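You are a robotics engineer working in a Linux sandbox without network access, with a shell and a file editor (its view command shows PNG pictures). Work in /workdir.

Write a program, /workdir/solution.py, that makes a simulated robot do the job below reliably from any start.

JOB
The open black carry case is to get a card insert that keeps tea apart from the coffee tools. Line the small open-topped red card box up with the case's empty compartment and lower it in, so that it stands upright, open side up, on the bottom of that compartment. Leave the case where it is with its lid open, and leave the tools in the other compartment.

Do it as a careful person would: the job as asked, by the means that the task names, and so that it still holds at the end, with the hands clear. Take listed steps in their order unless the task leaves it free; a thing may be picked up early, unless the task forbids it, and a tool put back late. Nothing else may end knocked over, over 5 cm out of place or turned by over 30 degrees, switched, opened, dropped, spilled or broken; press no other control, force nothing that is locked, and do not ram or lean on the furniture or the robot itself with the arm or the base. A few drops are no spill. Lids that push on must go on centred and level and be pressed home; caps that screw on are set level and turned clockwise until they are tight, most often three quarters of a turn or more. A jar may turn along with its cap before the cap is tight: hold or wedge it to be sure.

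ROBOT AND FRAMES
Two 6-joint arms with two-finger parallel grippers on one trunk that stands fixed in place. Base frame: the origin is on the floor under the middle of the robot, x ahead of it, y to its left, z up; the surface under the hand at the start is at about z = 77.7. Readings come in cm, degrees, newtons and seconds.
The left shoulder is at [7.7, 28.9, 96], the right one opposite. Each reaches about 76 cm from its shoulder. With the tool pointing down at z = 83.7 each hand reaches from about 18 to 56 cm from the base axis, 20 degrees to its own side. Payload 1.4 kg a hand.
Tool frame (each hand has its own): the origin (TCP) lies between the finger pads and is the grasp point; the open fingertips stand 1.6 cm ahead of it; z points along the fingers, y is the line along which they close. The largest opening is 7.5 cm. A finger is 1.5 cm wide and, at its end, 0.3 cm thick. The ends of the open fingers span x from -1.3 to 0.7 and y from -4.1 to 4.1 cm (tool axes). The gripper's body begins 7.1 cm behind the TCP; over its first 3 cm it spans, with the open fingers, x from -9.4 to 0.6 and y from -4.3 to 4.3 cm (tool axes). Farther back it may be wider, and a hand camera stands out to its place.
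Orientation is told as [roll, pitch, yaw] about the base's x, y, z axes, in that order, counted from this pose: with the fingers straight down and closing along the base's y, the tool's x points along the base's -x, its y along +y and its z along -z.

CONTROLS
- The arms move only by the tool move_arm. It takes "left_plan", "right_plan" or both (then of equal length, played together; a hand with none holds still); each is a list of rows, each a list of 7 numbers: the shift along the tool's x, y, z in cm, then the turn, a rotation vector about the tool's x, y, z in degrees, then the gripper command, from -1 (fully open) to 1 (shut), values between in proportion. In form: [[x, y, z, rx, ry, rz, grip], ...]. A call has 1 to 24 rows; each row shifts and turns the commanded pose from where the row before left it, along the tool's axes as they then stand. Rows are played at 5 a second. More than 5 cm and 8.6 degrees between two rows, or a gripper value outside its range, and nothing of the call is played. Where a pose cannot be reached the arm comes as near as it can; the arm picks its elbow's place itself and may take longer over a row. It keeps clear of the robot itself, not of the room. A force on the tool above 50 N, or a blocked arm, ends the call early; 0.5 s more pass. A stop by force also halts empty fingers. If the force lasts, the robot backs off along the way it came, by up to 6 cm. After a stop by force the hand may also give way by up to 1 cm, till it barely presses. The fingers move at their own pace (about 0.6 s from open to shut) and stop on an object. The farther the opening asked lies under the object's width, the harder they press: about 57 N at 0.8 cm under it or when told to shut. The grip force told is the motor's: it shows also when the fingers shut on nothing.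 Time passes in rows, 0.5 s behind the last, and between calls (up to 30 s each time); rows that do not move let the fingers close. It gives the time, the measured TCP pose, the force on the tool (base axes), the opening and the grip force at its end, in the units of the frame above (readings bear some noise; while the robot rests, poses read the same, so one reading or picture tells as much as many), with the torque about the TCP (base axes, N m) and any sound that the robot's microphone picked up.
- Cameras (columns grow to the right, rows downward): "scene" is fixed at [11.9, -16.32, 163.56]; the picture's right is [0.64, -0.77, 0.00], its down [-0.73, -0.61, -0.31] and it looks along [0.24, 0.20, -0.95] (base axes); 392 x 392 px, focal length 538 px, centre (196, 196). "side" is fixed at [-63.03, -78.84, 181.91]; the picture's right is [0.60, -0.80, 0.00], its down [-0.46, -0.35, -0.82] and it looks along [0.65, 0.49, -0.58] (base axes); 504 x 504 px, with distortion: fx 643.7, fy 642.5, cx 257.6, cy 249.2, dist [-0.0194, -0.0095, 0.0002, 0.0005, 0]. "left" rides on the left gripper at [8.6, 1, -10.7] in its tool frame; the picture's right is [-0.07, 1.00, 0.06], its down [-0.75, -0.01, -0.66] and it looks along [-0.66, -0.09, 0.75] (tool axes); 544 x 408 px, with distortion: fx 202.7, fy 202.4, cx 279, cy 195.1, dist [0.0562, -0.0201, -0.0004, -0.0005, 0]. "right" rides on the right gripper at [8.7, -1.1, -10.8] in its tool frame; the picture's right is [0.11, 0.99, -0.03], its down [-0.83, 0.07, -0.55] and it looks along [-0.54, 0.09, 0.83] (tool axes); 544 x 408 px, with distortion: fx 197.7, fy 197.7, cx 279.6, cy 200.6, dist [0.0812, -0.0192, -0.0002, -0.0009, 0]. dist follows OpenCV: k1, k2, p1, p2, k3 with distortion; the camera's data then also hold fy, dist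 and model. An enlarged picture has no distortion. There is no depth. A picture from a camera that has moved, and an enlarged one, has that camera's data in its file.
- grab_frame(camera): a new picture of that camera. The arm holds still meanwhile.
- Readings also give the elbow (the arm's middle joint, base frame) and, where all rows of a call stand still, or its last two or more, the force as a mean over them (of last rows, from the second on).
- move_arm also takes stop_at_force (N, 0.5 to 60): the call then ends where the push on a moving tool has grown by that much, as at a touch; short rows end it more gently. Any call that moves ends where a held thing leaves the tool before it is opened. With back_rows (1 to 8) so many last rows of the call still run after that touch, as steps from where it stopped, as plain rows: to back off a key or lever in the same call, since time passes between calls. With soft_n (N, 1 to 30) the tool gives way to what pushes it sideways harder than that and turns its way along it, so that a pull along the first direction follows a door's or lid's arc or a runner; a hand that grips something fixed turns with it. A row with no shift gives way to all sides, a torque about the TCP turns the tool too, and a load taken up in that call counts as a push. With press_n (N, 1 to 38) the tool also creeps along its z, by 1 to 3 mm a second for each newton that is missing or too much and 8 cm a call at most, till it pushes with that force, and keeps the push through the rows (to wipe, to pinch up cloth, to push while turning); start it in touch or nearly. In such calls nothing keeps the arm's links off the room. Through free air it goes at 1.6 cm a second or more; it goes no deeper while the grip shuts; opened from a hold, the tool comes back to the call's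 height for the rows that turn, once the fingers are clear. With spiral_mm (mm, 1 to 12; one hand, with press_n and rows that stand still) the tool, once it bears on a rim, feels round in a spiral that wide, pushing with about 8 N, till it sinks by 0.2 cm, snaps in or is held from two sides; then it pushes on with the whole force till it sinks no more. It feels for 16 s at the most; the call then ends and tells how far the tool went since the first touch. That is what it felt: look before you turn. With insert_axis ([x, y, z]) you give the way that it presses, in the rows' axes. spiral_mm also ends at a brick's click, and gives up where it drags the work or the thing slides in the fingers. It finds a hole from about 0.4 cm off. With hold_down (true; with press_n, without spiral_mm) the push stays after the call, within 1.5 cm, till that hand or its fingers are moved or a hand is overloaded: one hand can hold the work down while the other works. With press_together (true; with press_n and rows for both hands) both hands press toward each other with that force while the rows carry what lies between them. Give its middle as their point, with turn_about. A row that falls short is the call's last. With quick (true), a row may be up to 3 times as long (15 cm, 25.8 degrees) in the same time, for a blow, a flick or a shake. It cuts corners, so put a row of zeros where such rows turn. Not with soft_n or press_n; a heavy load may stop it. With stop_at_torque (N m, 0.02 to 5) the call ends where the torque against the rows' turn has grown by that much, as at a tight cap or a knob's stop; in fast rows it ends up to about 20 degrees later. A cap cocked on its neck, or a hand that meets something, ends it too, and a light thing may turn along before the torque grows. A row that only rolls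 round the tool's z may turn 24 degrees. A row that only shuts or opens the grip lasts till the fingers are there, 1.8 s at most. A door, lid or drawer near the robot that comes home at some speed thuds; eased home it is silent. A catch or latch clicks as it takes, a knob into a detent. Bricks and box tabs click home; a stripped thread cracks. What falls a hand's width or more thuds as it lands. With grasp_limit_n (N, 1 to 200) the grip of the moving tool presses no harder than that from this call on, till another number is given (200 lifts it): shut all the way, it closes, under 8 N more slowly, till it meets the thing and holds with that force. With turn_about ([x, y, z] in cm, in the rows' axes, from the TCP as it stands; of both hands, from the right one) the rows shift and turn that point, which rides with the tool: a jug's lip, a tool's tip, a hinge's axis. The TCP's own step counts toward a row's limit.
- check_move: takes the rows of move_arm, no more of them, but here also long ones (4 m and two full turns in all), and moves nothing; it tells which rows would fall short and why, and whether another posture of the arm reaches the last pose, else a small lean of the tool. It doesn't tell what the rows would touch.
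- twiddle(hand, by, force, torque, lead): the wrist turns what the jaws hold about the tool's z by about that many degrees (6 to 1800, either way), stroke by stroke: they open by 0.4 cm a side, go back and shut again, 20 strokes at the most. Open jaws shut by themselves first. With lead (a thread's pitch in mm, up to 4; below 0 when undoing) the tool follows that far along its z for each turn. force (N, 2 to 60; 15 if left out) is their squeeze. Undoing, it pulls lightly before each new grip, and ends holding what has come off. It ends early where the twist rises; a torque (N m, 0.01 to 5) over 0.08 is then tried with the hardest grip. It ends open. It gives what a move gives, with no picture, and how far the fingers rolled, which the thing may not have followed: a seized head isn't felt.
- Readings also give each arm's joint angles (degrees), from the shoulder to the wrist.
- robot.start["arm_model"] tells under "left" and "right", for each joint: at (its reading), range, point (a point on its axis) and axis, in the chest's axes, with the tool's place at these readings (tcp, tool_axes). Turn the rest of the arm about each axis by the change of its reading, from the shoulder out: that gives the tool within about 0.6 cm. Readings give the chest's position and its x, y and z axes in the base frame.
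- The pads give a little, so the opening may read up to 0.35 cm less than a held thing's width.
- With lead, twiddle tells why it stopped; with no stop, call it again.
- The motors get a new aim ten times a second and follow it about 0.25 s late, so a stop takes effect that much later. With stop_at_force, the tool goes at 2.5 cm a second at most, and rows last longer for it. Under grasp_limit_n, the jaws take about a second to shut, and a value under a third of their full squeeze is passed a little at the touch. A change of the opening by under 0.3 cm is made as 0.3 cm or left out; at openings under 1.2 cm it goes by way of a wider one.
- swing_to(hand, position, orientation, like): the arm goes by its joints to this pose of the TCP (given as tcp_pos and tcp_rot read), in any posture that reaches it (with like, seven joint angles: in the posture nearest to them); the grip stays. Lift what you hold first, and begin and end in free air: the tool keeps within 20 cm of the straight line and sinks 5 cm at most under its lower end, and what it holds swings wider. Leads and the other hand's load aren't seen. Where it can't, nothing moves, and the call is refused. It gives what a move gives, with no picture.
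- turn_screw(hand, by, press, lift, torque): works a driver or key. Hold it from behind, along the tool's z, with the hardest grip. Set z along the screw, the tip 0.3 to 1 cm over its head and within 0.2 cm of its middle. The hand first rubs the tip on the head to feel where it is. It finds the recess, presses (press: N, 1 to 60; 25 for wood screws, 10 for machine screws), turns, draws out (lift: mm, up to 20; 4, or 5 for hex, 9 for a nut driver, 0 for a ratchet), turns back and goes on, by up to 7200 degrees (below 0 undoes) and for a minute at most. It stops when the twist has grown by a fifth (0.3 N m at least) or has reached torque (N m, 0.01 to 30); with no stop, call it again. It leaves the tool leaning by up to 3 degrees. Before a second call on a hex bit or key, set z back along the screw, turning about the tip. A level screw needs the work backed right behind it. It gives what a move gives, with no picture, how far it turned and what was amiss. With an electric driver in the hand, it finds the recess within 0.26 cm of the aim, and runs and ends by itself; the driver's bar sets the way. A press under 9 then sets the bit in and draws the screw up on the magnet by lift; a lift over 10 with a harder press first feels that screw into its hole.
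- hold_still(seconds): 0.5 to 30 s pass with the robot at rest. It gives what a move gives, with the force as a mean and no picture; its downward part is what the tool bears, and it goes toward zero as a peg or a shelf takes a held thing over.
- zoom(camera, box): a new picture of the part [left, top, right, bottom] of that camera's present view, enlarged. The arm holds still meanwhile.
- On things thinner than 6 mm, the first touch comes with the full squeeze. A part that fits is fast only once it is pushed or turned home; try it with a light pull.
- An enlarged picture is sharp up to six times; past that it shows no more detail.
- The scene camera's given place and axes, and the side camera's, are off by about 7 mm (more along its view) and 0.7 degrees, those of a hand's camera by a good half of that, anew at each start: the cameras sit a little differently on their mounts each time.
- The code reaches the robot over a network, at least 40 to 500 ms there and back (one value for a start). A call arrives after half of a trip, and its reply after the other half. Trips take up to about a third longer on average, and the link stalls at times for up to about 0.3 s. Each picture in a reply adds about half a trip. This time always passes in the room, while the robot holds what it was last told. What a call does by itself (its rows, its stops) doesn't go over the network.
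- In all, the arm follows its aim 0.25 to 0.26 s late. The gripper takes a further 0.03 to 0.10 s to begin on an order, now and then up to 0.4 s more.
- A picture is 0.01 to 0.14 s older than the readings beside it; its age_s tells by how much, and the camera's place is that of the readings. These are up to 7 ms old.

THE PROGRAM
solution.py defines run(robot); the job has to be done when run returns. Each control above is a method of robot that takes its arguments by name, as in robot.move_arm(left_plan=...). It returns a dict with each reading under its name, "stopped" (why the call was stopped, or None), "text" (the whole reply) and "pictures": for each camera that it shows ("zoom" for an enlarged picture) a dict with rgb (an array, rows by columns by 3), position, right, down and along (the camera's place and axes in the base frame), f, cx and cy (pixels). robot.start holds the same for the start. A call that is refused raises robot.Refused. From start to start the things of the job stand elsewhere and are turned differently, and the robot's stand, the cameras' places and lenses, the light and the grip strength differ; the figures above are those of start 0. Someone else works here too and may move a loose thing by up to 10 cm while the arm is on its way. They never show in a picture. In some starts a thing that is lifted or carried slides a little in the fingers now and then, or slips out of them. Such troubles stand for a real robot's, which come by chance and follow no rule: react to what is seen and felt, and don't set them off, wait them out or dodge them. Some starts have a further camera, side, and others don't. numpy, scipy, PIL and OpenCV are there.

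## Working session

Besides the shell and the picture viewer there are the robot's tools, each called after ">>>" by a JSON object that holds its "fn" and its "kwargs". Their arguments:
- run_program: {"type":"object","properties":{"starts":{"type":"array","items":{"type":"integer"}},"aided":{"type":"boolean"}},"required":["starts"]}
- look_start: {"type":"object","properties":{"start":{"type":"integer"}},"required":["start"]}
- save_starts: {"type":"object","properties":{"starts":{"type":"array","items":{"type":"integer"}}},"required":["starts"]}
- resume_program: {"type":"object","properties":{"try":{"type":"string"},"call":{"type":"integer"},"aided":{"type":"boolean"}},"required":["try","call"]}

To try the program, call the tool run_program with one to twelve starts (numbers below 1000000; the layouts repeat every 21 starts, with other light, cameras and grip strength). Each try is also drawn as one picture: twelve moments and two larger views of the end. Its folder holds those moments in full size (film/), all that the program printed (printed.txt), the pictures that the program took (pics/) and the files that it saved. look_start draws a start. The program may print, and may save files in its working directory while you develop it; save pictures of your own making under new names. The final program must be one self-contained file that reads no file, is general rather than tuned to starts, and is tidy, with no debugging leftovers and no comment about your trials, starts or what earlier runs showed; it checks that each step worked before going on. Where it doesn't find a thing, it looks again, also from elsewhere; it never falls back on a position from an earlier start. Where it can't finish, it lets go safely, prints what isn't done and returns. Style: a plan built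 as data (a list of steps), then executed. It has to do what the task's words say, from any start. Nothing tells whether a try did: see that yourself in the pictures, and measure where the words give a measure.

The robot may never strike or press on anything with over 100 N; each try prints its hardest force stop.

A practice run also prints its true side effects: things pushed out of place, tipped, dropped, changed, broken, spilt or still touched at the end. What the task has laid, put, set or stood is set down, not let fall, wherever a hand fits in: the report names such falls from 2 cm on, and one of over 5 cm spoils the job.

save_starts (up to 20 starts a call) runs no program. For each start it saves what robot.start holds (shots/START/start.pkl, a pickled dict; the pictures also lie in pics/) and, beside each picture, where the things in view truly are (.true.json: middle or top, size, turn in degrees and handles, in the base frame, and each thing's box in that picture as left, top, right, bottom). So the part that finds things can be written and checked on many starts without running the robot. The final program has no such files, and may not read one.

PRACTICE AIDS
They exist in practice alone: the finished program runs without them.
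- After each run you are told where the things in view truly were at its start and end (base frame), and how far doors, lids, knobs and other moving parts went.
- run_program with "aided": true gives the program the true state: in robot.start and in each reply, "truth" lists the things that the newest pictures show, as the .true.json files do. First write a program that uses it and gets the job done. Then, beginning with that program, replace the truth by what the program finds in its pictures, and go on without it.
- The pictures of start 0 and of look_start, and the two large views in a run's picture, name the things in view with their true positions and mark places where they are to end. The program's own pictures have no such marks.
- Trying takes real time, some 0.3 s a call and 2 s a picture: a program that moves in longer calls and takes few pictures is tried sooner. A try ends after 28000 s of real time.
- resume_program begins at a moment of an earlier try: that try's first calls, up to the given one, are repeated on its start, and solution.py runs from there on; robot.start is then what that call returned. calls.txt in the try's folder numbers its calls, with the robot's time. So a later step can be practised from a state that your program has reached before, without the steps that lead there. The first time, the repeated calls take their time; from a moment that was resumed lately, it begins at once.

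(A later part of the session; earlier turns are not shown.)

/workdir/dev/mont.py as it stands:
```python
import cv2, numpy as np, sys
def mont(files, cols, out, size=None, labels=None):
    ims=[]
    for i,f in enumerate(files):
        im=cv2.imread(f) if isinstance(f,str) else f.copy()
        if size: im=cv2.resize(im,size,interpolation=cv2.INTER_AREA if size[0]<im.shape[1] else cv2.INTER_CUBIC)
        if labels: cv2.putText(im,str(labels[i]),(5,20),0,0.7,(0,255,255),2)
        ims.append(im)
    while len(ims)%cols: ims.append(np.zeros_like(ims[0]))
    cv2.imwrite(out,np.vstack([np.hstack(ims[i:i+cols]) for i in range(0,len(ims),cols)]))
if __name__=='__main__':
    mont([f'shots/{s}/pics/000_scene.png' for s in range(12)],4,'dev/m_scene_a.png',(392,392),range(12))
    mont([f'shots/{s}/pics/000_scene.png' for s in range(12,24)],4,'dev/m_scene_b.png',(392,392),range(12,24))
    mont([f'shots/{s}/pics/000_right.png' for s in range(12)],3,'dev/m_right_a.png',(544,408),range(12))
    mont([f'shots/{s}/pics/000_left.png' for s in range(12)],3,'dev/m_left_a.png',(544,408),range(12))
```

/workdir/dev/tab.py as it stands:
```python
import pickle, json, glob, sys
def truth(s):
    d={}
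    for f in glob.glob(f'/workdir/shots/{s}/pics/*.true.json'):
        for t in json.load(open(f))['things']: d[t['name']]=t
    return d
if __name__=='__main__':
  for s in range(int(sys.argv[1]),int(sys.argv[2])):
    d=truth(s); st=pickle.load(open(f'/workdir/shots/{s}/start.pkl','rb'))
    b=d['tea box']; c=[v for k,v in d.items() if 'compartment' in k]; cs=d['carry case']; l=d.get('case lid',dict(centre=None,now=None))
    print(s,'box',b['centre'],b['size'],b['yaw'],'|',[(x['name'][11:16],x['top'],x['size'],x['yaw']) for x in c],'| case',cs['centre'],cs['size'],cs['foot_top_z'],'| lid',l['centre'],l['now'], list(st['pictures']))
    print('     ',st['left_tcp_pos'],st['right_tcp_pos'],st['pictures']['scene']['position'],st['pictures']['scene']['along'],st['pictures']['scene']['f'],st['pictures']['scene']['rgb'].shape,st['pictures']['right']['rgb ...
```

```bash
cd /workdir && cat src/b_room.py && cat src/d_motion.py
```

```text
# ---------------------------------------------------------------- things

# Proportions of the things; their size and the table's height are measured at each start.
# Box frame: middle of its bottom, x along its length.
# Case frame: middle of its bottom, x along the hinge, y toward the hinge.
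BOX_HALF_LENGTH, BOX_HALF_WIDTH, BOX_HEIGHT = 7.0, 3.3, 7.8
FLAP_LEAN = 8.0
CASE_HALF, CASE_CORNER, CASE_WALL = np.array([15.5, 10.5]), 3.8, 1.3
CASE_HEIGHT, CASE_FLOOR, CASE_CONTENTS, LID_DEPTH = 5.1, 0.8, 4.4, 3.6
COMPARTMENT_MIDDLE, COMPARTMENT_HALF = 7.6, np.array([6.6, 9.0])
BOX_CORNERS = grid((-BOX_HALF_LENGTH, BOX_HALF_LENGTH), (-BOX_HALF_WIDTH, BOX_HALF_WIDTH), (0, BOX_HEIGHT))
BOX_BALLS = np.vstack([grid((-6.3, 0, 6.3), (-2.6, 2.6), (0.8, 7.0), (1.0,)), grid((-3.4, 3.4), (0,), (3.9,), (3.9,))])


@dataclass
class Case:
    pose: np.ndarray
    size: float
    lid_angle: float = 105.0

    @property
    def table(self):
        return self.pose[2, 3]

    def seat(self, side, offset=0.0):
        """Pose of the box standing in one compartment, shifted along the hinge."""
        return self.pose @ shift([side * COMPARTMENT_MIDDLE * self.size + offset, 0, CASE_FLOOR * self.size]) @ turn(2, 90)


def lid_frame(angle):
    """Middle of the lid's rim in the case's frame, with z into the lid."""
    hinge = np.array([0, CASE_HALF[1] + 0.1, CASE_HEIGHT + 0.1])
    return shift(hinge) @ turn(0, -angle) @ shift([0, -hinge[1], 0])


# ---------------------------------------------------------------- clearance

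def outline_distance(points, half, corner=0.0):
    """Signed distance in x and y from a rectangle with round corners."""
    x, y = (np.abs(points[..., k]) - half[k] + corner for k in (0, 1))
    return np.hypot(np.maximum(x, 0), np.maximum(y, 0)) + np.minimum(np.maximum(x, y), 0) - corner


def prism_distance(sideways, z, low, high):
    upward = np.maximum(low - z, z - high)
    return np.hypot(np.maximum(sideways, 0), np.maximum(upward, 0)) + np.minimum(np.maximum(sideways, upward), 0)


class Room:
    """What an arm has to keep clear of. Away from the box, the case and the ground
    between them and the robot, the table is taken to be full of tall things."""
    CLUTTER_HEIGHT = 24.0
    MAP_ORIGIN, MAP_SIZE = np.array([-30.0, -110.0]), (160, 220)

    def __init__(self, case, box_places, other_arm=None):
        self.case, self.other_arm = case, other_arm
        angles = np.linspace(0, 2 * np.pi, 24)
        ring = 11.5 * np.c_[np.cos(angles), np.sin(angles)]
        round_case = place(case.pose, grid((-19, 19), (-14, 19), (0,)) * case.size)[:, :2]
        outline = np.vstack([round_case, [(6, -42), (6, 42)]] + [spot[:2] + ring for spot in box_places])
        free = np.zeros(self.MAP_SIZE, np.uint8)
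        cv2.fillConvexPoly(free, cv2.convexHull(np.int32(np.round(outline - self.MAP_ORIGIN)[:, ::-1])), 1)
        free[:int(26 - self.MAP_ORIGIN[0])] = 1
        self.free = ndimage.gaussian_filter(
            ndimage.distance_transform_edt(free) - ndimage.distance_transform_edt(1 - free), 1)

    def gaps(self, centres, radii, box=None):
        """For each ball, its gap to the lid, to low things, to the robot and to the clutter."""
        size = self.case.size
        local = place(inv(self.case.pose), centres) / size
        edge = outline_distance(local, CASE_HALF, CASE_CORNER)
        wall = np.abs(edge + CASE_WALL / 2) - CASE_WALL / 2
        height = local[..., 2]
        low = np.minimum(prism_distance(wall, height, -9, CASE_HEIGHT), prism_distance(edge, height, -9, CASE_CONTENTS))
        low = np.minimum(low, height)
        if box is not None:
            inside = place(inv(box), centres) / size
            edge = outline_distance(inside, (BOX_HALF_LENGTH, BOX_HALF_WIDTH))
            low = np.minimum(low, prism_distance(edge, inside[..., 2], 0, BOX_HEIGHT))

        local = place(inv(lid_frame(self.case.lid_angle)), local)
        edge = outline_distance(local, CASE_HALF + 0.2, CASE_CORNER)
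        wall = np.abs(edge + CASE_WALL / 2) - CASE_WALL / 2
        lid = np.minimum(prism_distance(wall, local[..., 2], 0, LID_DEPTH),
                         prism_distance(edge, local[..., 2], LID_DEPTH - 1.2, LID_DEPTH))
        lid = np.minimum(lid, length(local - (0, CASE_HALF[1] + 0.8, 1.2)) - 1.5)

        robot = prism_distance(outline_distance(centres, (15.5, 45)), centres[..., 2], 78, 87)
        robot = np.minimum(robot, length(centres[..., :2] - (-6, 0)) - 5)
        if self.other_arm is not None:
            others, other_radii = self.other_arm
            squares = (centres ** 2).sum(-1)[..., None] + (others ** 2).sum(-1) - 2 * centres @ others.T
            robot = np.minimum(robot, (np.sqrt(np.abs(squares)) - other_radii).min(-1))

        cells = np.moveaxis(centres[..., :2] - self.MAP_ORIGIN, -1, 0)
        aside = ndimage.map_coordinates(self.free, cells, order=1, mode="nearest")
        clutter = prism_distance(aside, height * size, -99, self.CLUTTER_HEIGHT * size)
        return lid * size - radii, low * size - radii, robot - radii, clutter - radii


def lack(have, want):
    return np.maximum(want - have, 0) ** 2


# ---------------------------------------------------------------- grasps

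PINCH_DEPTH = 0.8       # of the TCP under the rim
PICK_OPENING, RELEASE_OPENING = 4.0, 2.4
HOVER = 6.5             # of the hand over the grasp, and of the box over its seat
FINGERTIPS, FINGERS = 4, 2 * len(FINGER_BALLS)


@dataclass
class Grasp:
    """A way to move the box: the hand, its pose in the box's frame, and the box's
    pose before and after (the box looks the same turned by half a turn)."""
    hand: str
    tool: np.ndarray
    source: np.ndarray
    target: np.ndarray
    cost: float


def pinches(size):
    """Tool poses that pinch a wall of the box, leaning in that wall's plane, and how poor each is."""
    poses, costs = [], []
    for lean in range(-15, 56, 5):
        depth = PINCH_DEPTH + 0.4 * np.sin(np.radians(abs(lean)))
        for side in (-1, 1):
            for heading, half, along, cost in ((90, BOX_HALF_LENGTH, 0, 0.0), (0, BOX_HALF_WIDTH, 0, 1.0),
                                               (0, BOX_HALF_WIDTH, -2.5, 3.0)):
                sunk = depth - (0.02 * max(lean - 25, 0) if heading else 0)
                spot = [along - 0.3 + 0.01 * lean, side * (half - 0.5) * size, BOX_HEIGHT * size - sunk]
                poses.append(turn(2, heading) @ shift(spot) @ turn(0, side * FLAP_LEAN) @ turn(1, 180 - lean))
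                costs.append(cost + ((lean - 5) / 20) ** 2 + lack(40, lean) / 80)
    return np.array(poses), np.array(costs)


def station_cost(arm, room, boxes, tools, opening):
    """How awkward it is to hold the box by these tool poses, at these poses and over them."""
    total = 0.0
    for height in (0.0, HOVER):
        q, spare = arm.inverse(shift(height * UP) @ boxes @ tools)
        cost = np.full(spare.shape, np.inf)
        reached = spare > 1
        lid, low, robot, clutter = room.gaps(*arm.balls(q[reached], opening))
        lid, low = lid[..., FINGERTIPS:].min(-1, initial=99), low[..., FINGERTIPS:].min(-1, initial=99)
        cost[reached] = (0.4 * lack(lid, 5) + 4 * lack(lid, 2) + 1.5 * lack(low, 2) + 20 * lack(low, 0.5)
                         + lack(robot.min(-1, initial=99), 4) + 0.1 * lack(clutter.min(-1, initial=99), 1)
                         + 0.04 * lack(spare[reached], 10) + 0.002 * lack(q[reached][..., 2], 45))
        total = total + cost
    return total


def either_way(poses):
    poses = np.reshape(poses, (-1, 4, 4))
    return np.concatenate([poses, poses @ turn(2, 180)])


def choose_grasp(arms, room, box, seats, seat_costs, stopovers):
    """The best grasp that takes the box to one of the seats or, where that is much
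    more awkward than two moves, to a stopover on the table."""
    tools, tool_costs = pinches(room.case.size)
    sources, seats = either_way(box), either_way(seats)
    pick, put = {}, {}
    for hand, arm in arms.items():
        pick[hand] = station_cost(arm, room, sources[:, None], tools, PICK_OPENING) + tool_costs / 2
        put[hand] = station_cost(arm, room, seats[:, None], tools, RELEASE_OPENING) + tool_costs / 2
        put[hand] += np.tile(seat_costs, 2)[:, None]

    def best(targets, costs):
        options = []
        for hand in arms:
            total = pick[hand].min(0) + costs[hand]
            target, tool = np.unravel_index(total.argmin(), total.shape)
            options.append(Grasp(hand, tools[tool], sources[pick[hand][:, tool].argmin()], targets[target], total.min()))
        return min(options, key=lambda grasp: grasp.cost)

    direct = best(seats, put)
    if direct.cost < 12 or not len(stopovers):
        return direct
    spots = either_way(stopovers)
    there = {hand: station_cost(arm, room, spots[:, None], tools, PICK_OPENING) + tool_costs / 2
             for hand, arm in arms.items()}
    onward = np.min([(there[hand] + put[hand].min(0)).min(1) for hand in arms], 0).reshape(2, -1).min(0)
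    onward = np.tile(onward + 8 + 0.3 * length(stopovers[:, :3, 3] - box[:3, 3]), 2)
    relay = best(spots, {hand: there[hand] + onward[:, None] for hand in arms})
    return min(direct, relay, key=lambda grasp: grasp.cost)


def stopovers_near(room, spot):
    """Poses on the table near a spot where the box has stood, no nearer to the table's front."""
    size = room.case.size
    cells = grid((0, 2, 4, 7), (-3, 0, 3, 6, 9), np.arange(0, 180, 15))
    poses = shift(np.c_[cells[:, :2] + spot[:2], np.full(len(cells), room.case.table)]) @ turn(2, cells[:, 2])
    centres = place(poses, BOX_BALLS[:, :3] * size)
    lid, _, _, clutter = room.gaps(centres, BOX_BALLS[:, 3])
    tray = outline_distance(place(inv(room.case.pose), centres), CASE_HALF * size, CASE_CORNER) - BOX_BALLS[:, 3]
    return poses[(np.minimum(lid, tray).min(-1) > 2.5) & (clutter.min(-1) > 0)]


# ---------------------------------------------------------------- paths

JOINT_REACH = np.radians([45.0, 40.0, 35.0, 22.0, 17.0, 12.0])     # cm per degree


def resample(path, count):
    run = np.r_[0, np.cumsum(length(np.diff(path, axis=0) * JOINT_REACH) + 1e-6)]
    return np.stack([np.interp(np.linspace(0, run[-1], count), run, joint) for joint in np.transpose(path)], -1)


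def plan_path(arm, room, start, goal, opening, box=None, held=None):
    """Postures from start to goal that keep clear of the room and of a standing box.
    A held box (its pose in the tool's frame) is kept low and upright.
    Also gives the smallest gap on the way, beyond what the ends have."""
    count, stiffness = 28, 0.15
    load = None
    if held is not None:
        load = np.c_[place(held, BOX_BALLS[:, :3] * room.case.size), BOX_BALLS[:, 3]]

    def trouble(q):
        lid, low, robot, clutter = room.gaps(*arm.balls(q, opening, load), box)
        cost = (0.5 * lack(lid, 4.5) + 3 * lack(lid, 2) + lack(low, 3) + 3 * lack(low, 1.5)
                + lack(robot, 4) + 0.1 * lack(clutter, 1)).sum(-1)
        cost += 0.2 * (lack(q - arm.low, 7) + lack(arm.high - q, 7)).sum(-1)
        if held is not None:
            pose = arm.forward(q)[0] @ held
            cost += 0.02 * lack(5, tilt_of(pose)) + 0.1 * (pose[..., 2, 3] - room.case.table)
        return cost

    def total(flat):
        inner = flat.reshape(-1, 6) / JOINT_REACH
        steps = np.diff(np.vstack([start, inner, goal]), axis=0) * JOINT_REACH
        costs = trouble(inner[:, None] + np.vstack([np.zeros(6), np.diag(0.01 / JOINT_REACH)]))
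        slope = (costs[:, 1:] - costs[:, :1]) / 0.01 + 2 * stiffness * (steps[:-1] - steps[1:])
        return costs[:, 0].sum() + stiffness * (steps ** 2).sum(), slope.ravel()

    def narrowest(path):
        gaps = np.min(room.gaps(*arm.balls(resample(path, 120), opening, load), box)[:3], (0, 2))
        return gaps.min() + max(2 - min(gaps[0], gaps[-1]), 0) if arm.spare(path[1:-1]).min() > -1 else -np.inf

    random = np.random.default_rng(0)
    share = random.uniform(0.15, 0.85, (1500, 1))
    tools = shift(random.normal(0, 10, (1500, 3)) + 4 * UP) @ arm.forward(start + share * (goal - start))[0]
    detours, spare = arm.inverse(tools)
    usable = np.flatnonzero((spare > 3) & (trouble(detours) < 25))
    drafts = [resample([start, goal], count)]
    for pair in random.choice(usable, (160, 2)) if len(usable) else []:
        drafts.append(resample([start, *detours[pair[np.argsort(share[pair, 0])]], goal], count))
    drafts = np.array(drafts)
    ranks = trouble(drafts).sum(-1) + stiffness * ((np.diff(drafts, axis=1) * JOINT_REACH) ** 2).sum((1, 2))
    results = []
    for draft in drafts[np.argsort(ranks)[:5]]:
        found = optimize.minimize(total, (draft[1:-1] * JOINT_REACH).ravel(), jac=True, method="L-BFGS-B",
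                                  options={"maxiter": 70})
        path = np.vstack([start, found.x.reshape(-1, 6) / JOINT_REACH, goal])
        results.append((path, narrowest(path)))
        if results[-1][1] > 1.8:
            break
    return max(results, key=lambda result: result[1])


# ---------------------------------------------------------------- motion

FULL_OPENING = 7.5


class Setback(Exception):
    """A step did not work."""


class Body:
    """The robot, with its latest readings and with what each hand was last told."""

    def __init__(self, robot):
        self.robot, self.readings = robot, robot.start
        self.arms = {hand: Arm(hand, robot.start) for hand in HANDS}
        self.aim = {hand: self.tool(hand) for hand in HANDS}
        self.opening = {hand: min(self.width(hand), FULL_OPENING) for hand in HANDS}

    def tool(self, hand):
        roll, pitch, yaw = self.readings[hand + "_tcp_rot"]
        return shift(self.readings[hand + "_tcp_pos"]) @ turn(2, yaw) @ turn(1, pitch) @ turn(0, roll) @ turn(1, 180)

    def posture(self, hand):
        return self.arms[hand].inverse(self.tool(hand))[0]

    def width(self, hand):
        return self.readings[hand + "_width"]

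    def balls(self, hand):
        return self.arms[hand].balls(self.posture(hand), self.width(hand))

    def rows_through(self, hand, poses, pace):
        """Rows of at most `pace` cm that lead the hand's aim through the poses."""
        grip = 1 - 2 * self.opening[hand] / FULL_OPENING
        rows, here = [], self.aim[hand]
        for pose in poses:
            way = as_six(inv(here) @ pose)
            count = int(max(length(way[:3]) / pace, length(way[3:]) / min(4 * pace, 7.5))) + 1
            marks = [nudge(way * k / count) for k in range(count + 1)]
            rows += [[*as_six(inv(a) @ b).tolist(), grip] for a, b in zip(marks, marks[1:])]
            here = pose
        return rows

    def play(self, routes, pace=2.0, **options):
        """Leads each hand through its poses. Gives the reason if the robot stopped on the way."""
        plans = {hand: self.rows_through(hand, poses, pace) for hand, poses in routes.items()}
        count = max(map(len, plans.values()))
        for rows in plans.values():
            rows += [[0.0] * 6 + rows[-1][6:]] * (count - len(rows))
        for first in range(0, count, 24):
            part = {hand + "_plan": rows[first:first + 24] for hand, rows in plans.items()}
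            self.readings = self.robot.move_arm(**part, **options)
            reason = self.readings["stopped"] or ("out of reach" in self.readings["text"] and "out of reach")
            for hand in plans:
                for row in part[hand + "_plan"]:
                    self.aim[hand] = self.tool(hand) if reason else self.aim[hand] @ nudge(np.array(row[:6]))
            if reason:
                return reason
        return None

    def move(self, hand, poses, pace=2.0, **options):
        reason = self.play({hand: poses}, pace, **options)
        if reason:
            raise Setback(f"the {hand} arm stopped: {reason}")

    def settle(self, hand, target, within=0.2, pace=1.0):
        """Goes straight to the target, and aims past it until the soft joints have got there."""
        arm = self.arms[hand]
        wanted, spare = arm.inverse(target)
        if spare < -1:
            raise Setback(f"the {hand} hand can't reach its place")
        near = length(as_six(inv(self.tool(hand)) @ target)[:3]) < 2
        lead = arm.inverse(self.aim[hand])[0] - self.posture(hand) if near else np.zeros(6)
        for _ in range(7):
            before = self.posture(hand)
            self.move(hand, [arm.forward(np.clip(wanted + lead, arm.low + 1, arm.high - 1))[0]], pace)
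            off = as_six(inv(target) @ self.tool(hand))
            if length(off[:3]) < within and length(off[3:]) < 1.5:
                return
            missing = wanted - self.posture(hand)
            stuck = np.abs(self.posture(hand) - before) < 0.03
            lead = np.where((lead * missing < 0) & (np.abs(missing) > 0.12), 0.3 * lead, lead)
            lead = np.clip(lead + missing * np.where(stuck, 1.6, 1.0), -3, 3)
        if length(off[:3]) > 0.8:
            raise Setback(f"something holds the {hand} hand back")

    def set_opening(self, hand, opening, **options):
        self.opening[hand] = opening
        self.play({hand: [self.aim[hand]] * 2}, **options)
```

```bash
cd /workdir && cat dev/common.py && cat dev/collect.py && cat solution.py && ls runs dev
```

```text
import sys,pickle,time,glob,os
os.environ.setdefault('OPENBLAS_NUM_THREADS','1')
sys.path.insert(0,'/workdir/dev')
from tab import truth
from mont import mont
for _f in sorted(glob.glob('/workdir/src/[a-z]_*.py')): exec(compile(open(_f).read(),_f,'exec'))
np.set_printoptions(precision=2,suppress=True,linewidth=200)
def true_poses(d):
    c=d['carry case']; b=d['tea box']; s=c['size'][0]/31
    C=shift([*c['centre'][:2],c['foot_top_z'][0]])@turn(2,c['yaw']); B=shift([*b['centre'][:2],b['centre'][2]-3.9*s])@turn(2,b['yaw'])
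    return Case(C,s),B
def start_of(k): return pickle.load(open(f'/workdir/shots/{k}/start.pkl','rb'))
import sys; sys.path.insert(0,'/workdir/dev')
from common import *
def run(robot):
    import functools,builtins
    print=functools.partial(builtins.print,file=open('log.txt','w'),flush=True)
    def park_pose(hand):
        a=body.arms[hand]; return a.forward(np.array([-a.side*8,-22,78,93,0,a.side*22.]))[0]
    def settle(*a):
        try: body.settle(*a)
        except Setback as e:
            print('  !',e,as_six(inv(a[1])@body.tool(a[0])),body.readings[a[0]+'_force'])
            if 'holds' not in str(e): raise
    st=robot.start; body=Body(robot); rec=[]; T={t['name']:t for t in st['truth']}
    def keep(r):
        for t in r['truth']: T[t['name']]=t
        return r
    def zoom(cam,base,X,rad):
        d=X-base['position']; z=d@base['along']; u=base['cx']+base['f']*(d@base['right'])/z; v=base['cy']+base['f']*(d@base['down'])/z
        H,W=base['rgb'].shape[:2]; hh=min(rad*base['f']/z,H/2); hw=hh*W/H; u=np.clip(u,hw,W-hw); v=np.clip(v,hh,H-hh)
        return keep(robot.zoom(camera=cam,box=[int(u-hw),int(v-hh),int(u+hw),int(v+hh)]))['pictures']['zoom']
    base=dict(st['pictures'])
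    def look(tag,full,zooms=(),X=None,rad=0,extra=None):
        pics=[]
        for c in full:
            base[c]=keep(robot.grab_frame(camera=c))['pictures'][c]; pics.append((c,base[c]))
        for c in zooms: pics.append((c,zoom(c,base[c],X,rad)))
        rec.append(dict(tag=tag,pics=pics,readings={k:v for k,v in body.readings.items() if k not in('pictures','truth')},truth=dict(T),extra=extra))
        b=T['tea box']; print(tag,body.readings['t'],b['centre'],b['yaw'],b['tilt'],T['carry case']['centre'],body.width('left'),body.width('right'))
    try:
        routes={}
        for h in HANDS:
            t=body.tool(h); a=body.arms[h]; poses=[]; sw=body.posture(h)[0]
            for z in np.arange(t[2,3],113,1.0)[1:]:
                c=shift([t[0,3],t[1,3],z])@turn(2,sw)@turn(1,-np.arange(0,60.))@turn(2,-sw)@turn(1,180)
                poses.append(c[np.argmax(a.inverse(c)[1]>5)])
            routes[h]=poses[::-2][::-1]
        print(body.play(routes,3))
        print(body.play({h:body.arms[h].forward(np.linspace(body.arms[h].inverse(body.aim[h])[0],body.arms[h].inverse(park_pose(h))[0],9))[0][1:] for h in HANDS},3.5))
        print([body.tool(h)[:3,3] for h in HANDS],body.posture('left'))
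        look('survey',['scene','left','right'])
        case,B=true_poses(T)
        look('zoomcase',[],['scene','left','right'],case.pose[:3,3]+8*UP,26); look('zoombox',[],['scene','left','right'],B[:3,3]+4*UP,13)
        room=Room(case,[B[:3,3]]); offs=np.array([-1.6,-.8,0,.8,1.6])
        g=choose_grasp(body.arms,room,B,[case.seat(1,o) for o in offs],offs**2,[])
        h=g.hand; o=HANDS[h=='left']; a=body.arms[h]; room.other_arm=body.balls(o)
        print(h,g.cost,g.tool[:3,3],180-tilt_of(g.tool))
        def travel(goal,**kw):
            path,gap=plan_path(a,room,body.posture(h),a.inverse(goal)[0],body.opening[h],**kw); print('gap',gap)
            body.move(h,a.forward(path[1:])[0],3)
        body.opening[h]=PICK_OPENING
        travel(shift(HOVER*UP)@g.source@g.tool,box=B); settle(h,shift(HOVER*UP)@g.source@g.tool,.4)
        ex=dict(hand=h,tool=g.tool,source=g.source,target=g.target)
        look('hover',[h],['scene'],B[:3,3]+4*UP,16,ex)
        B2=true_poses(T)[1]; S=min(either_way(B2),key=lambda p:abs(wrap(yaw_of(p)-yaw_of(g.source))))
        if length(B2[:3,3]-B[:3,3])>1:
            print('MOVED',B2[:3,3]-B[:3,3],yaw_of(B2)-yaw_of(B)); settle(h,shift(HOVER*UP)@S@g.tool,.4)
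        settle(h,S@g.tool); look('at',[h],['scene'],B[:3,3]+4*UP,16,ex)
        body.set_opening(h,0,grasp_limit_n=15)
        settle(h,shift(3.5*UP)@S@g.tool,.6); look('lifted',[h],extra=ex)
        travel(shift(HOVER*UP)@g.target@g.tool,held=inv(g.tool))
        X=g.target[:3,3]+4*UP; fix=np.zeros(3)
        for tag,z in (('over',HOVER),('half',2.0),('seated',0)):
            settle(h,shift(z*UP+fix)@g.target@g.tool); look(tag,[h],['scene',o],X,22,ex)
            e=g.target[:3,3]+z*UP-true_poses(T)[1][:3,3]; fix=fix+e; print('   err',e,wrap(T['tea box']['yaw']-yaw_of(g.target),180))
        body.set_opening(h,RELEASE_OPENING)
        settle(h,shift(HOVER*UP+fix)@g.target@g.tool,1); look('left',[h],extra=ex)
        travel(park_pose(h),box=g.target)
        look('final',['left','right'],['scene'],X,22)
    except Setback as e:
        print('SETBACK',e,body.readings['text']); look('setback',['scene','left','right'])
    finally:
        pickle.dump(dict(start={k:v for k,v in st.items()},rec=rec),open('rec.pkl','wb'))
import sys; sys.path.insert(0,'/workdir/dev')
from common import *
FORCE=50
def run(robot):
    import functools,builtins
    print=functools.partial(builtins.print,file=open('log.txt','w'),flush=True)
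    def park_pose(hand):
        a=body.arms[hand]; return a.forward(np.array([-a.side*8,-22,78,93,0,a.side*22.]))[0]
    def settle(*a):
        try: body.settle(*a)
        except Setback as e:
            print('  !',e,as_six(inv(a[1])@body.tool(a[0])),body.readings[a[0]+'_force'])
            if 'holds' not in str(e): raise
    st=robot.start; body=Body(robot); rec=[]; T={t['name']:t for t in st['truth']}
    def keep(r):
        for t in r['truth']: T[t['name']]=t
        return r
    def zoom(cam,base,X,rad):
        d=X-base['position']; z=d@base['along']; u=base['cx']+base['f']*(d@base['right'])/z; v=base['cy']+base['f']*(d@base['down'])/z
        H,W=base['rgb'].shape[:2]; hh=min(rad*base['f']/z,H/2); hw=hh*W/H; u=np.clip(u,hw,W-hw); v=np.clip(v,hh,H-hh)
        return keep(robot.zoom(camera=cam,box=[int(u-hw),int(v-hh),int(u+hw),int(v+hh)]))['pictures']['zoom']
    base=dict(st['pictures'])
    def look(tag,full,zooms=(),X=None,rad=0,extra=None):
        pics=[]
        for c in full:
            base[c]=keep(robot.grab_frame(camera=c))['pictures'][c]; pics.append((c,base[c]))
        for c in zooms: pics.append((c,zoom(c,base[c],X,rad)))
        rec.append(dict(tag=tag,pics=pics,readings={k:v for k,v in body.readings.items() if k not in('pictures','truth')},truth=dict(T),extra=extra))
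        b=T['tea box']; print(tag,body.readings['t'],b['centre'],b['yaw'],b['tilt'],T['carry case']['centre'],body.width('left'),body.width('right'))
    try:
        routes={}
        for h in HANDS:
            t=body.tool(h); a=body.arms[h]; poses=[]; sw=body.posture(h)[0]
            for z in np.arange(t[2,3],113,1.0)[1:]:
                c=shift([t[0,3],t[1,3],z])@turn(2,sw)@turn(1,-np.arange(0,60.))@turn(2,-sw)@turn(1,180)
                poses.append(c[np.argmax(a.inverse(c)[1]>5)])
            routes[h]=poses[::-2][::-1]
        print(body.play(routes,3))
        print(body.play({h:body.arms[h].forward(np.linspace(body.arms[h].inverse(body.aim[h])[0],body.arms[h].inverse(park_pose(h))[0],9))[0][1:] for h in HANDS},3.5))
        print([body.tool(h)[:3,3] for h in HANDS],body.posture('left'))
        look('survey',['scene','left','right'])
        case,B=true_poses(T)
        look('zoomcase',[],['scene','left','right'],case.pose[:3,3]+8*UP,26); look('zoombox',[],['scene','left','right'],B[:3,3]+4*UP,13)
        room=Room(case,[B[:3,3]]); offs=np.array([-1.6,-.8,0,.8,1.6])
        g=choose_grasp(body.arms,room,B,[case.seat(1,o) for o in offs],offs**2,[])
        h=g.hand; o=HANDS[h=='left']; a=body.arms[h]; room.other_arm=body.balls(o)
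        print(h,g.cost,g.tool[:3,3],180-tilt_of(g.tool))
        def travel(goal,**kw):
            path,gap=plan_path(a,room,body.posture(h),a.inverse(goal)[0],body.opening[h],**kw); print('gap',gap)
            body.move(h,a.forward(path[1:])[0],3)
        body.opening[h]=PICK_OPENING
        travel(shift(HOVER*UP)@g.source@g.tool,box=B); settle(h,shift(HOVER*UP)@g.source@g.tool,.4)
        ex=dict(hand=h,tool=g.tool,source=g.source,target=g.target)
        look('hover',[h],['scene'],B[:3,3]+4*UP,16,ex)
        B2=true_poses(T)[1]; S=min(either_way(B2),key=lambda p:abs(wrap(yaw_of(p)-yaw_of(g.source))))
        if length(B2[:3,3]-B[:3,3])>1:
            print('MOVED',B2[:3,3]-B[:3,3],yaw_of(B2)-yaw_of(B)); settle(h,shift(HOVER*UP)@S@g.tool,.4)
        settle(h,S@g.tool); look('at',[h],['scene'],B[:3,3]+4*UP,16,ex)
        body.set_opening(h,0,grasp_limit_n=FORCE)
        orig=robot.move_arm
        class Spy:
            def move_arm(self,**kw):
                rows=kw.pop(h+'_plan')
                for i in range(0,len(rows),6):
                    r=orig(**{h+'_plan':rows[i:i+6]},**kw); body.readings=r
                    b=[t for t in r['truth'] if t['name']=='tea box'][0]
                    print('      t',r['t'],place(inv(body.tool(h)),np.array([b['centre']]))[0],b['tilt'],b['foot_top_z'][0],r[h+'_width'],r[h+'_gripper_force'],r['stopped'])
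                    if r['stopped']: break
                return r
        body.robot=Spy(); body.set_opening(h,0)
        settle(h,shift(3.5*UP)@S@g.tool,.6); look('lifted',[h],extra=ex)
        travel(shift(HOVER*UP)@g.target@g.tool,held=inv(g.tool))
        X=g.target[:3,3]+4*UP; fix=np.zeros(3)
        for tag,z in (('over',HOVER),('half',2.0),('seated',0)):
            settle(h,shift(z*UP+fix)@g.target@g.tool); look(tag,[h],['scene',o],X,22,ex)
            e=g.target[:3,3]+z*UP-true_poses(T)[1][:3,3]; fix=fix+e; print('   err',e,wrap(T['tea box']['yaw']-yaw_of(g.target),180))
        body.robot=robot; body.set_opening(h,RELEASE_OPENING)
        settle(h,shift(HOVER*UP+fix)@g.target@g.tool,1); look('left',[h],extra=ex)
        travel(park_pose(h),box=g.target)
        look('final',['left','right'],['scene'],X,22)
    except Setback as e:
        print('SETBACK',e,body.readings['text']); look('setback',['scene','left','right'])
    finally:
        pickle.dump(dict(start={k:v for k,v in st.items()},rec=rec),open('rec.pkl','wb'))
dev:
__pycache__
chk_kin.py
collect.py
common.py
feas.py
feas2.py
m_left_a.png
m_right_a.png
m_scene_a.png
m_scene_b.png
maps.py
mont.py
ov1.py
t.png
tab.py

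runs:
003_start5
004_start2
005_start0
005_start8
006_start1
006_start12
006_start16
006_start19
006_start20
006_start23
006_start27
006_start31
006_start35
006_start38
006_start4
006_start8
007_start27
007_start35
```

```bash
cd /workdir && cat dev/mont.py dev/tab.py dev/maps.py && python -c "
import sys; sys.path.insert(0,'dev')
from common import *
R=pickle.load(open('runs/006_start23/rec.pkl','rb'))
ims=[];lab=[]
for r in R['rec']:
    for c,p in r['pics']:
        ims.append(p['rgb']); lab.append(r['tag']+' '+c)
print(len(ims),lab)
print({k:(v if k!='rgb' else v.shape) for k,v in R['rec'][0]['pics'][1][1].items()})
print(R['rec'][0]['truth']['tea box'],R['rec'][0]['truth']['carry case'])
mont(ims[:24],6,'dev/t.png',(330,250),lab[:24])
"
```

```text
import cv2, numpy as np, sys
def mont(files, cols, out, size=None, labels=None):
    ims=[]
    for i,f in enumerate(files):
        im=cv2.imread(f) if isinstance(f,str) else f.copy()
        if size: im=cv2.resize(im,size,interpolation=cv2.INTER_AREA if size[0]<im.shape[1] else cv2.INTER_CUBIC)
        if labels: cv2.putText(im,str(labels[i]),(5,20),0,0.7,(0,255,255),2)
        ims.append(im)
    while len(ims)%cols: ims.append(np.zeros_like(ims[0]))
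    cv2.imwrite(out,np.vstack([np.hstack(ims[i:i+cols]) for i in range(0,len(ims),cols)]))
if __name__=='__main__':
    mont([f'shots/{s}/pics/000_scene.png' for s in range(12)],4,'dev/m_scene_a.png',(392,392),range(12))
    mont([f'shots/{s}/pics/000_scene.png' for s in range(12,24)],4,'dev/m_scene_b.png',(392,392),range(12,24))
    mont([f'shots/{s}/pics/000_right.png' for s in range(12)],3,'dev/m_right_a.png',(544,408),range(12))
    mont([f'shots/{s}/pics/000_left.png' for s in range(12)],3,'dev/m_left_a.png',(544,408),range(12))
import pickle, json, glob, sys
def truth(s):
    d={}
    for f in glob.glob(f'/workdir/shots/{s}/pics/*.true.json'):
        for t in json.load(open(f))['things']: d[t['name']]=t
    return d
if __name__=='__main__':
  for s in range(int(sys.argv[1]),int(sys.argv[2])):
    d=truth(s); st=pickle.load(open(f'/workdir/shots/{s}/start.pkl','rb'))
    b=d['tea box']; c=[v for k,v in d.items() if 'compartment' in k]; cs=d['carry case']; l=d.get('case lid',dict(centre=None,now=None))
    print(s,'box',b['centre'],b['size'],b['yaw'],'|',[(x['name'][11:16],x['top'],x['size'],x['yaw']) for x in c],'| case',cs['centre'],cs['size'],cs['foot_top_z'],'| lid',l['centre'],l['now'], list(st['pictures']))
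    print('     ',st['left_tcp_pos'],st['right_tcp_pos'],st['pictures']['scene']['position'],st['pictures']['scene']['along'],st['pictures']['scene']['f'],st['pictures']['scene']['rgb'].shape,st['pictures']['right']['rgb'].shape,st['pictures']['right']['f'])
import sys,json,glob,pickle,cv2,numpy as np
sys.path.insert(0,'/workdir/dev')
from mont import mont
def things(s):
    d={}
    for f in glob.glob(f'/workdir/shots/{s}/pics/*.true.json'):
        for t in json.load(open(f))['things']: d[(t['name'],str(t.get('centre')))]=t
    return list(d.values())
def px(p): return (int(160-p[1]*2.6),int(260-p[0]*2.6))
def draw(s):
    im=np.full((260,320,3),255,np.uint8)
    for t in things(s):
        if 'size' in t:
            c=np.array(t.get('centre',t.get('top'))[:2]); a=np.radians(t['yaw']); u=np.array([np.cos(a),np.sin(a)]); v=np.array([-u[1],u[0]])
            P=[px(c+u*i*t['size'][0]/2+v*j*t['size'][1]/2) for i,j in ((1,1),(1,-1),(-1,-1),(-1,1))]
            col=(0,0,255) if t['name']=='tea box' else (0,160,0) if 'compart' in t['name'] else (0,0,0)
            cv2.polylines(im,[np.array(P)],True,col)
            if len(t['size'])>2 and t['size'][2]>8.3: cv2.putText(im,'%d'%t['size'][2],px(c+[-1,3]),0,.4,(255,0,0))
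        if t['name']=='case lid':
            c=np.array(t['centre']);a=np.array(t['axis']); cv2.line(im,px(c-15*a),px(c+15*a),(200,0,200),3)
    for y in (30,-30): cv2.circle(im,px((6,y)),5,(0,0,0),-1)
    st=pickle.load(open(f'/workdir/shots/{s}/start.pkl','rb'))
    for h in ('left','right'): cv2.circle(im,px(st[h+'_tcp_pos']),4,(0,140,255),-1)
    cv2.putText(im,str(s),(3,250),0,.6,(0,0,0),2); cv2.rectangle(im,(0,0),(319,259),(128,128,128))
    return im
if __name__=='__main__':
    mont([draw(s) for s in range(int(sys.argv[1]),int(sys.argv[2]))],5,'/workdir/dev/t.png')
27 ['survey scene', 'survey left', 'survey right', 'zoomcase scene', 'zoomcase left', 'zoomcase right', 'zoombox scene', 'zoombox left', 'zoombox right', 'hover left', 'hover scene', 'at left', 'at scene', 'lifted left', 'over left', 'over scene', 'over right', 'half left', 'half scene', 'half right', 'seated left', 'seated scene', 'seated right', 'left left', 'final left', 'final right', 'final scene']
{'position': array([ 16.43,  33.62, 117.36]), 'right': array([0.46, 0.85, 0.26]), 'down': array([ 0.29, -0.42,  0.86]), 'along': array([ 0.84, -0.32, -0.44]), 'f': 221.0, 'cx': 273.9, 'cy': 216.2, 'fy': 220.2, 'dist': array([ 0.09, -0.03,  0.  ,  0.  ,  0.  ]), 'model': 'radial', 'age_s': 0.035, 'rgb': (408, 544, 3)}
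{'name': 'tea box', 'centre': [43.3, -8.3, 74.5], 'size': [13.3, 6.3, 7.4], 'yaw': 103.0, 'tilt': 0, 'foot_top_z': [70.8, 78.1]} {'name': 'carry case', 'centre': [43.4, 26.2, 73.2], 'size': [29.4, 19.9, 4.8], 'yaw': -75.0, 'tilt': 0, 'foot_top_z': [70.8, 75.6]}
```

View /workdir/dev/t.png

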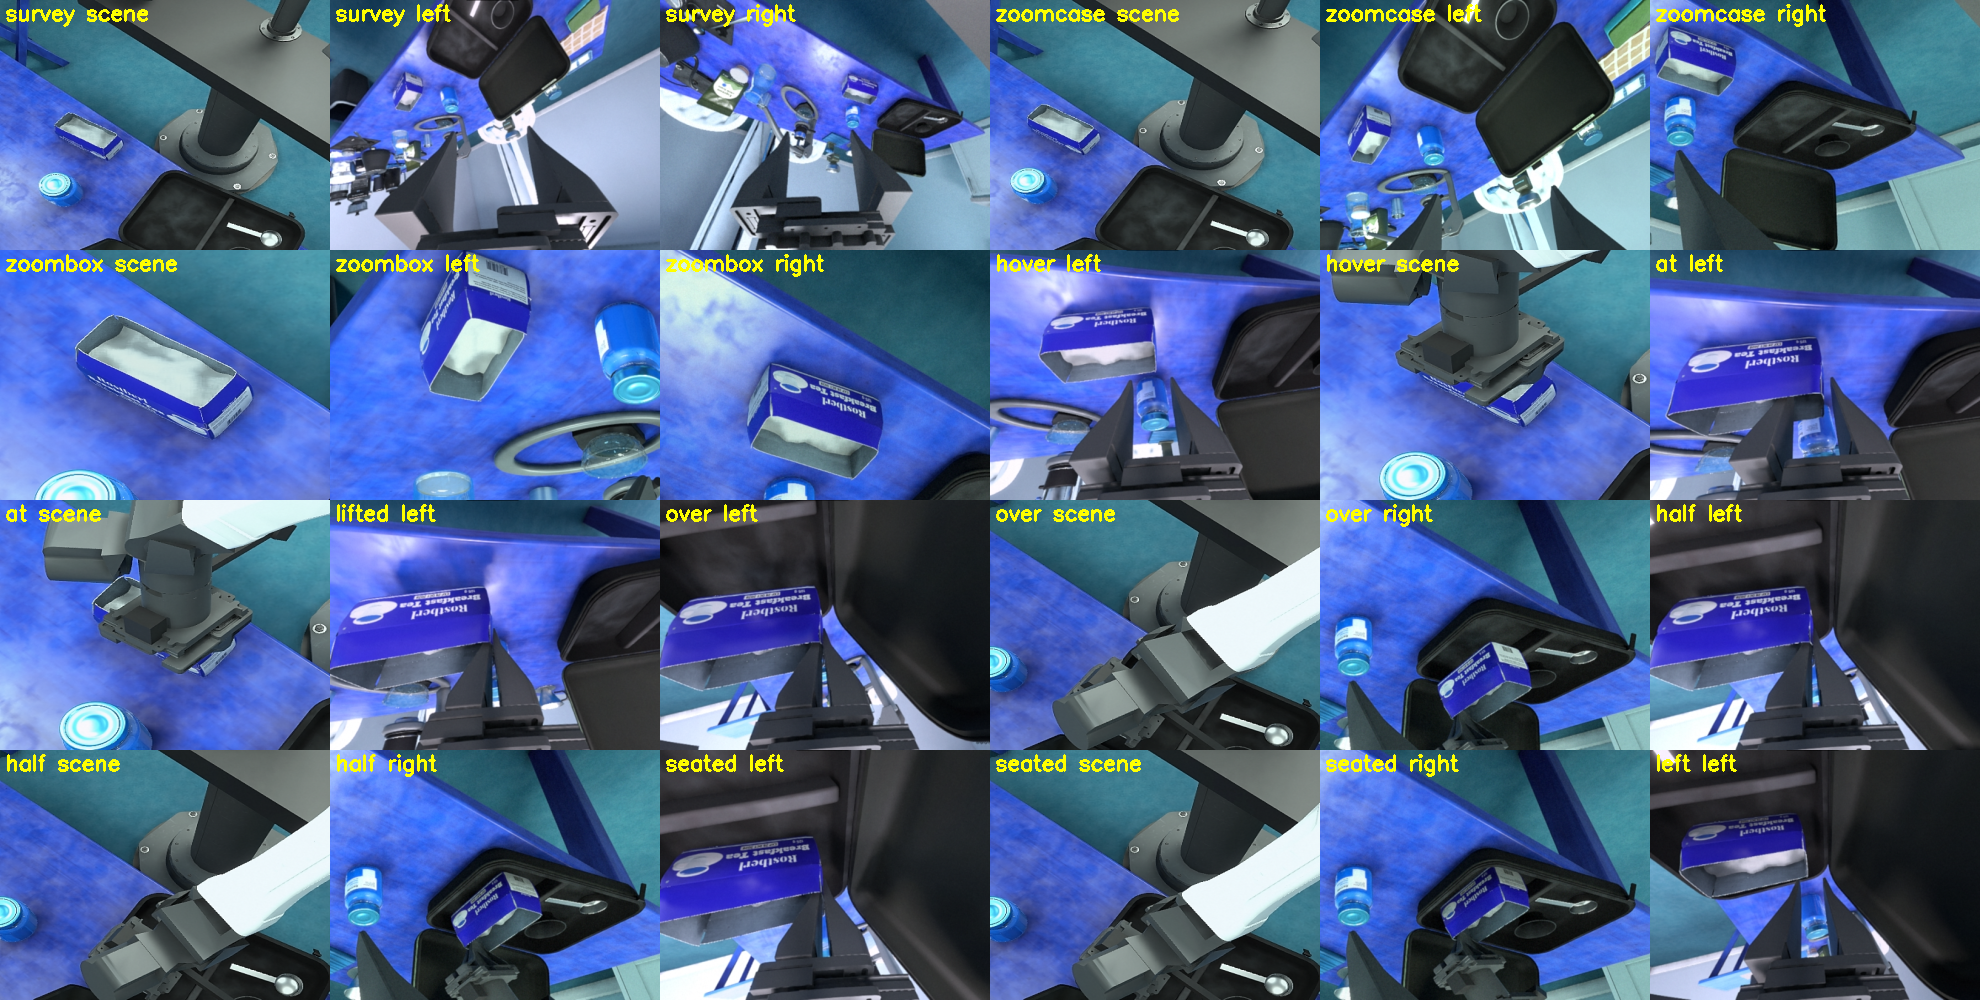

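```bash
cd /workdir && sed -i 's/else f.copy()/else np.ascontiguousarray(f[...,::-1])/' dev/mont.py && cat >> dev/common.py <<'EOF'
def rec_of(k):
    return pickle.load(open(sorted(glob.glob(f'/workdir/runs/00[5-7]_start{k}/rec.pkl'))[-1],'rb'))
RECS=[0,1,4,8,12,16,19,20,23,27,31,35,38]
EOF
python -c "
import sys; sys.path.insert(0,'dev')
from common import *
ims=[];lab=[]
for k in RECS[1:9]:
    R=rec_of(k)
    for c,p in R['rec'][0]['pics']:
        ims.append(p['rgb']); lab.append(str(k)+' '+c)
mont(ims,6,'dev/t.png',(330,260),lab)
"
```

```text
(no output)
```

View /workdir/dev/t.png

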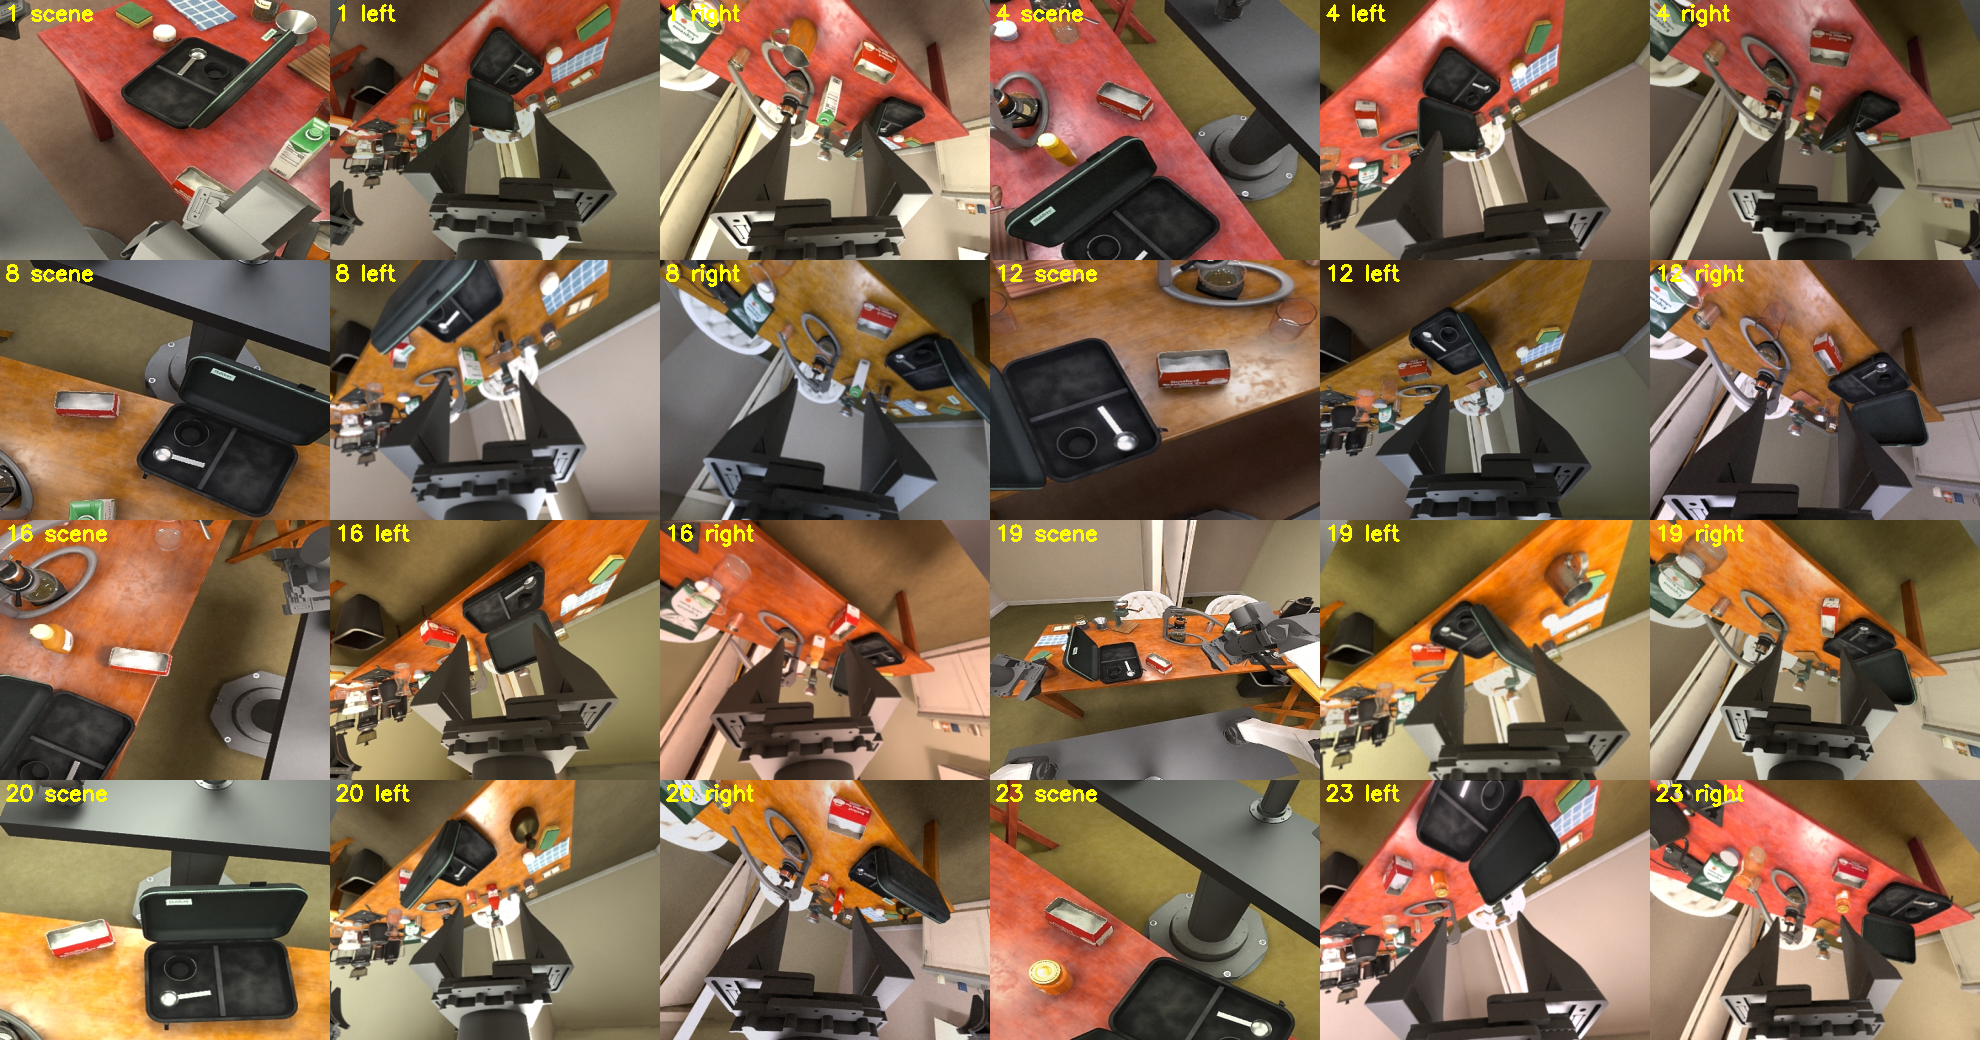

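```bash
cd /workdir && cat > dev/cls.py <<'EOF'
import sys; sys.path.insert(0,'/workdir/dev')
from common import *
def ramp(x,a,b): return np.clip((x-a)/(b-a),0,1)
def maps(rgb):
    r,g,b=np.moveaxis(cv2.GaussianBlur(rgb.astype(np.float32),(0,0),0.6),-1,0)
    warm=(r-(2*g+b)/3)/(r+25)
    red=ramp(warm,0.15,0.38)
    v=np.maximum(r,g)+2*np.maximum(r-b,0)
    dark=ramp(v,125,60)*(1-red)
    return red,dark,1-red-dark
if __name__=='__main__':
  ims=[];lab=[]
  for k in eval(sys.argv[1]):
    R=rec_of(k)
    for r in R['rec']:
        if r['tag'] in sys.argv[2].split(','):
            for c,p in r['pics']:
                red,dark,pale=maps(p['rgb'])
                ims.append(np.uint8(np.clip(np.dstack([red+pale*.7,pale*.7,pale*.7+dark*.3])*255,0,255))); lab.append(str(k)+' '+c)
  mont(ims,6,'dev/t.png',(330,260),lab)
EOF
python dev/cls.py "RECS[1:9]" survey
```

```text
(no output)
```

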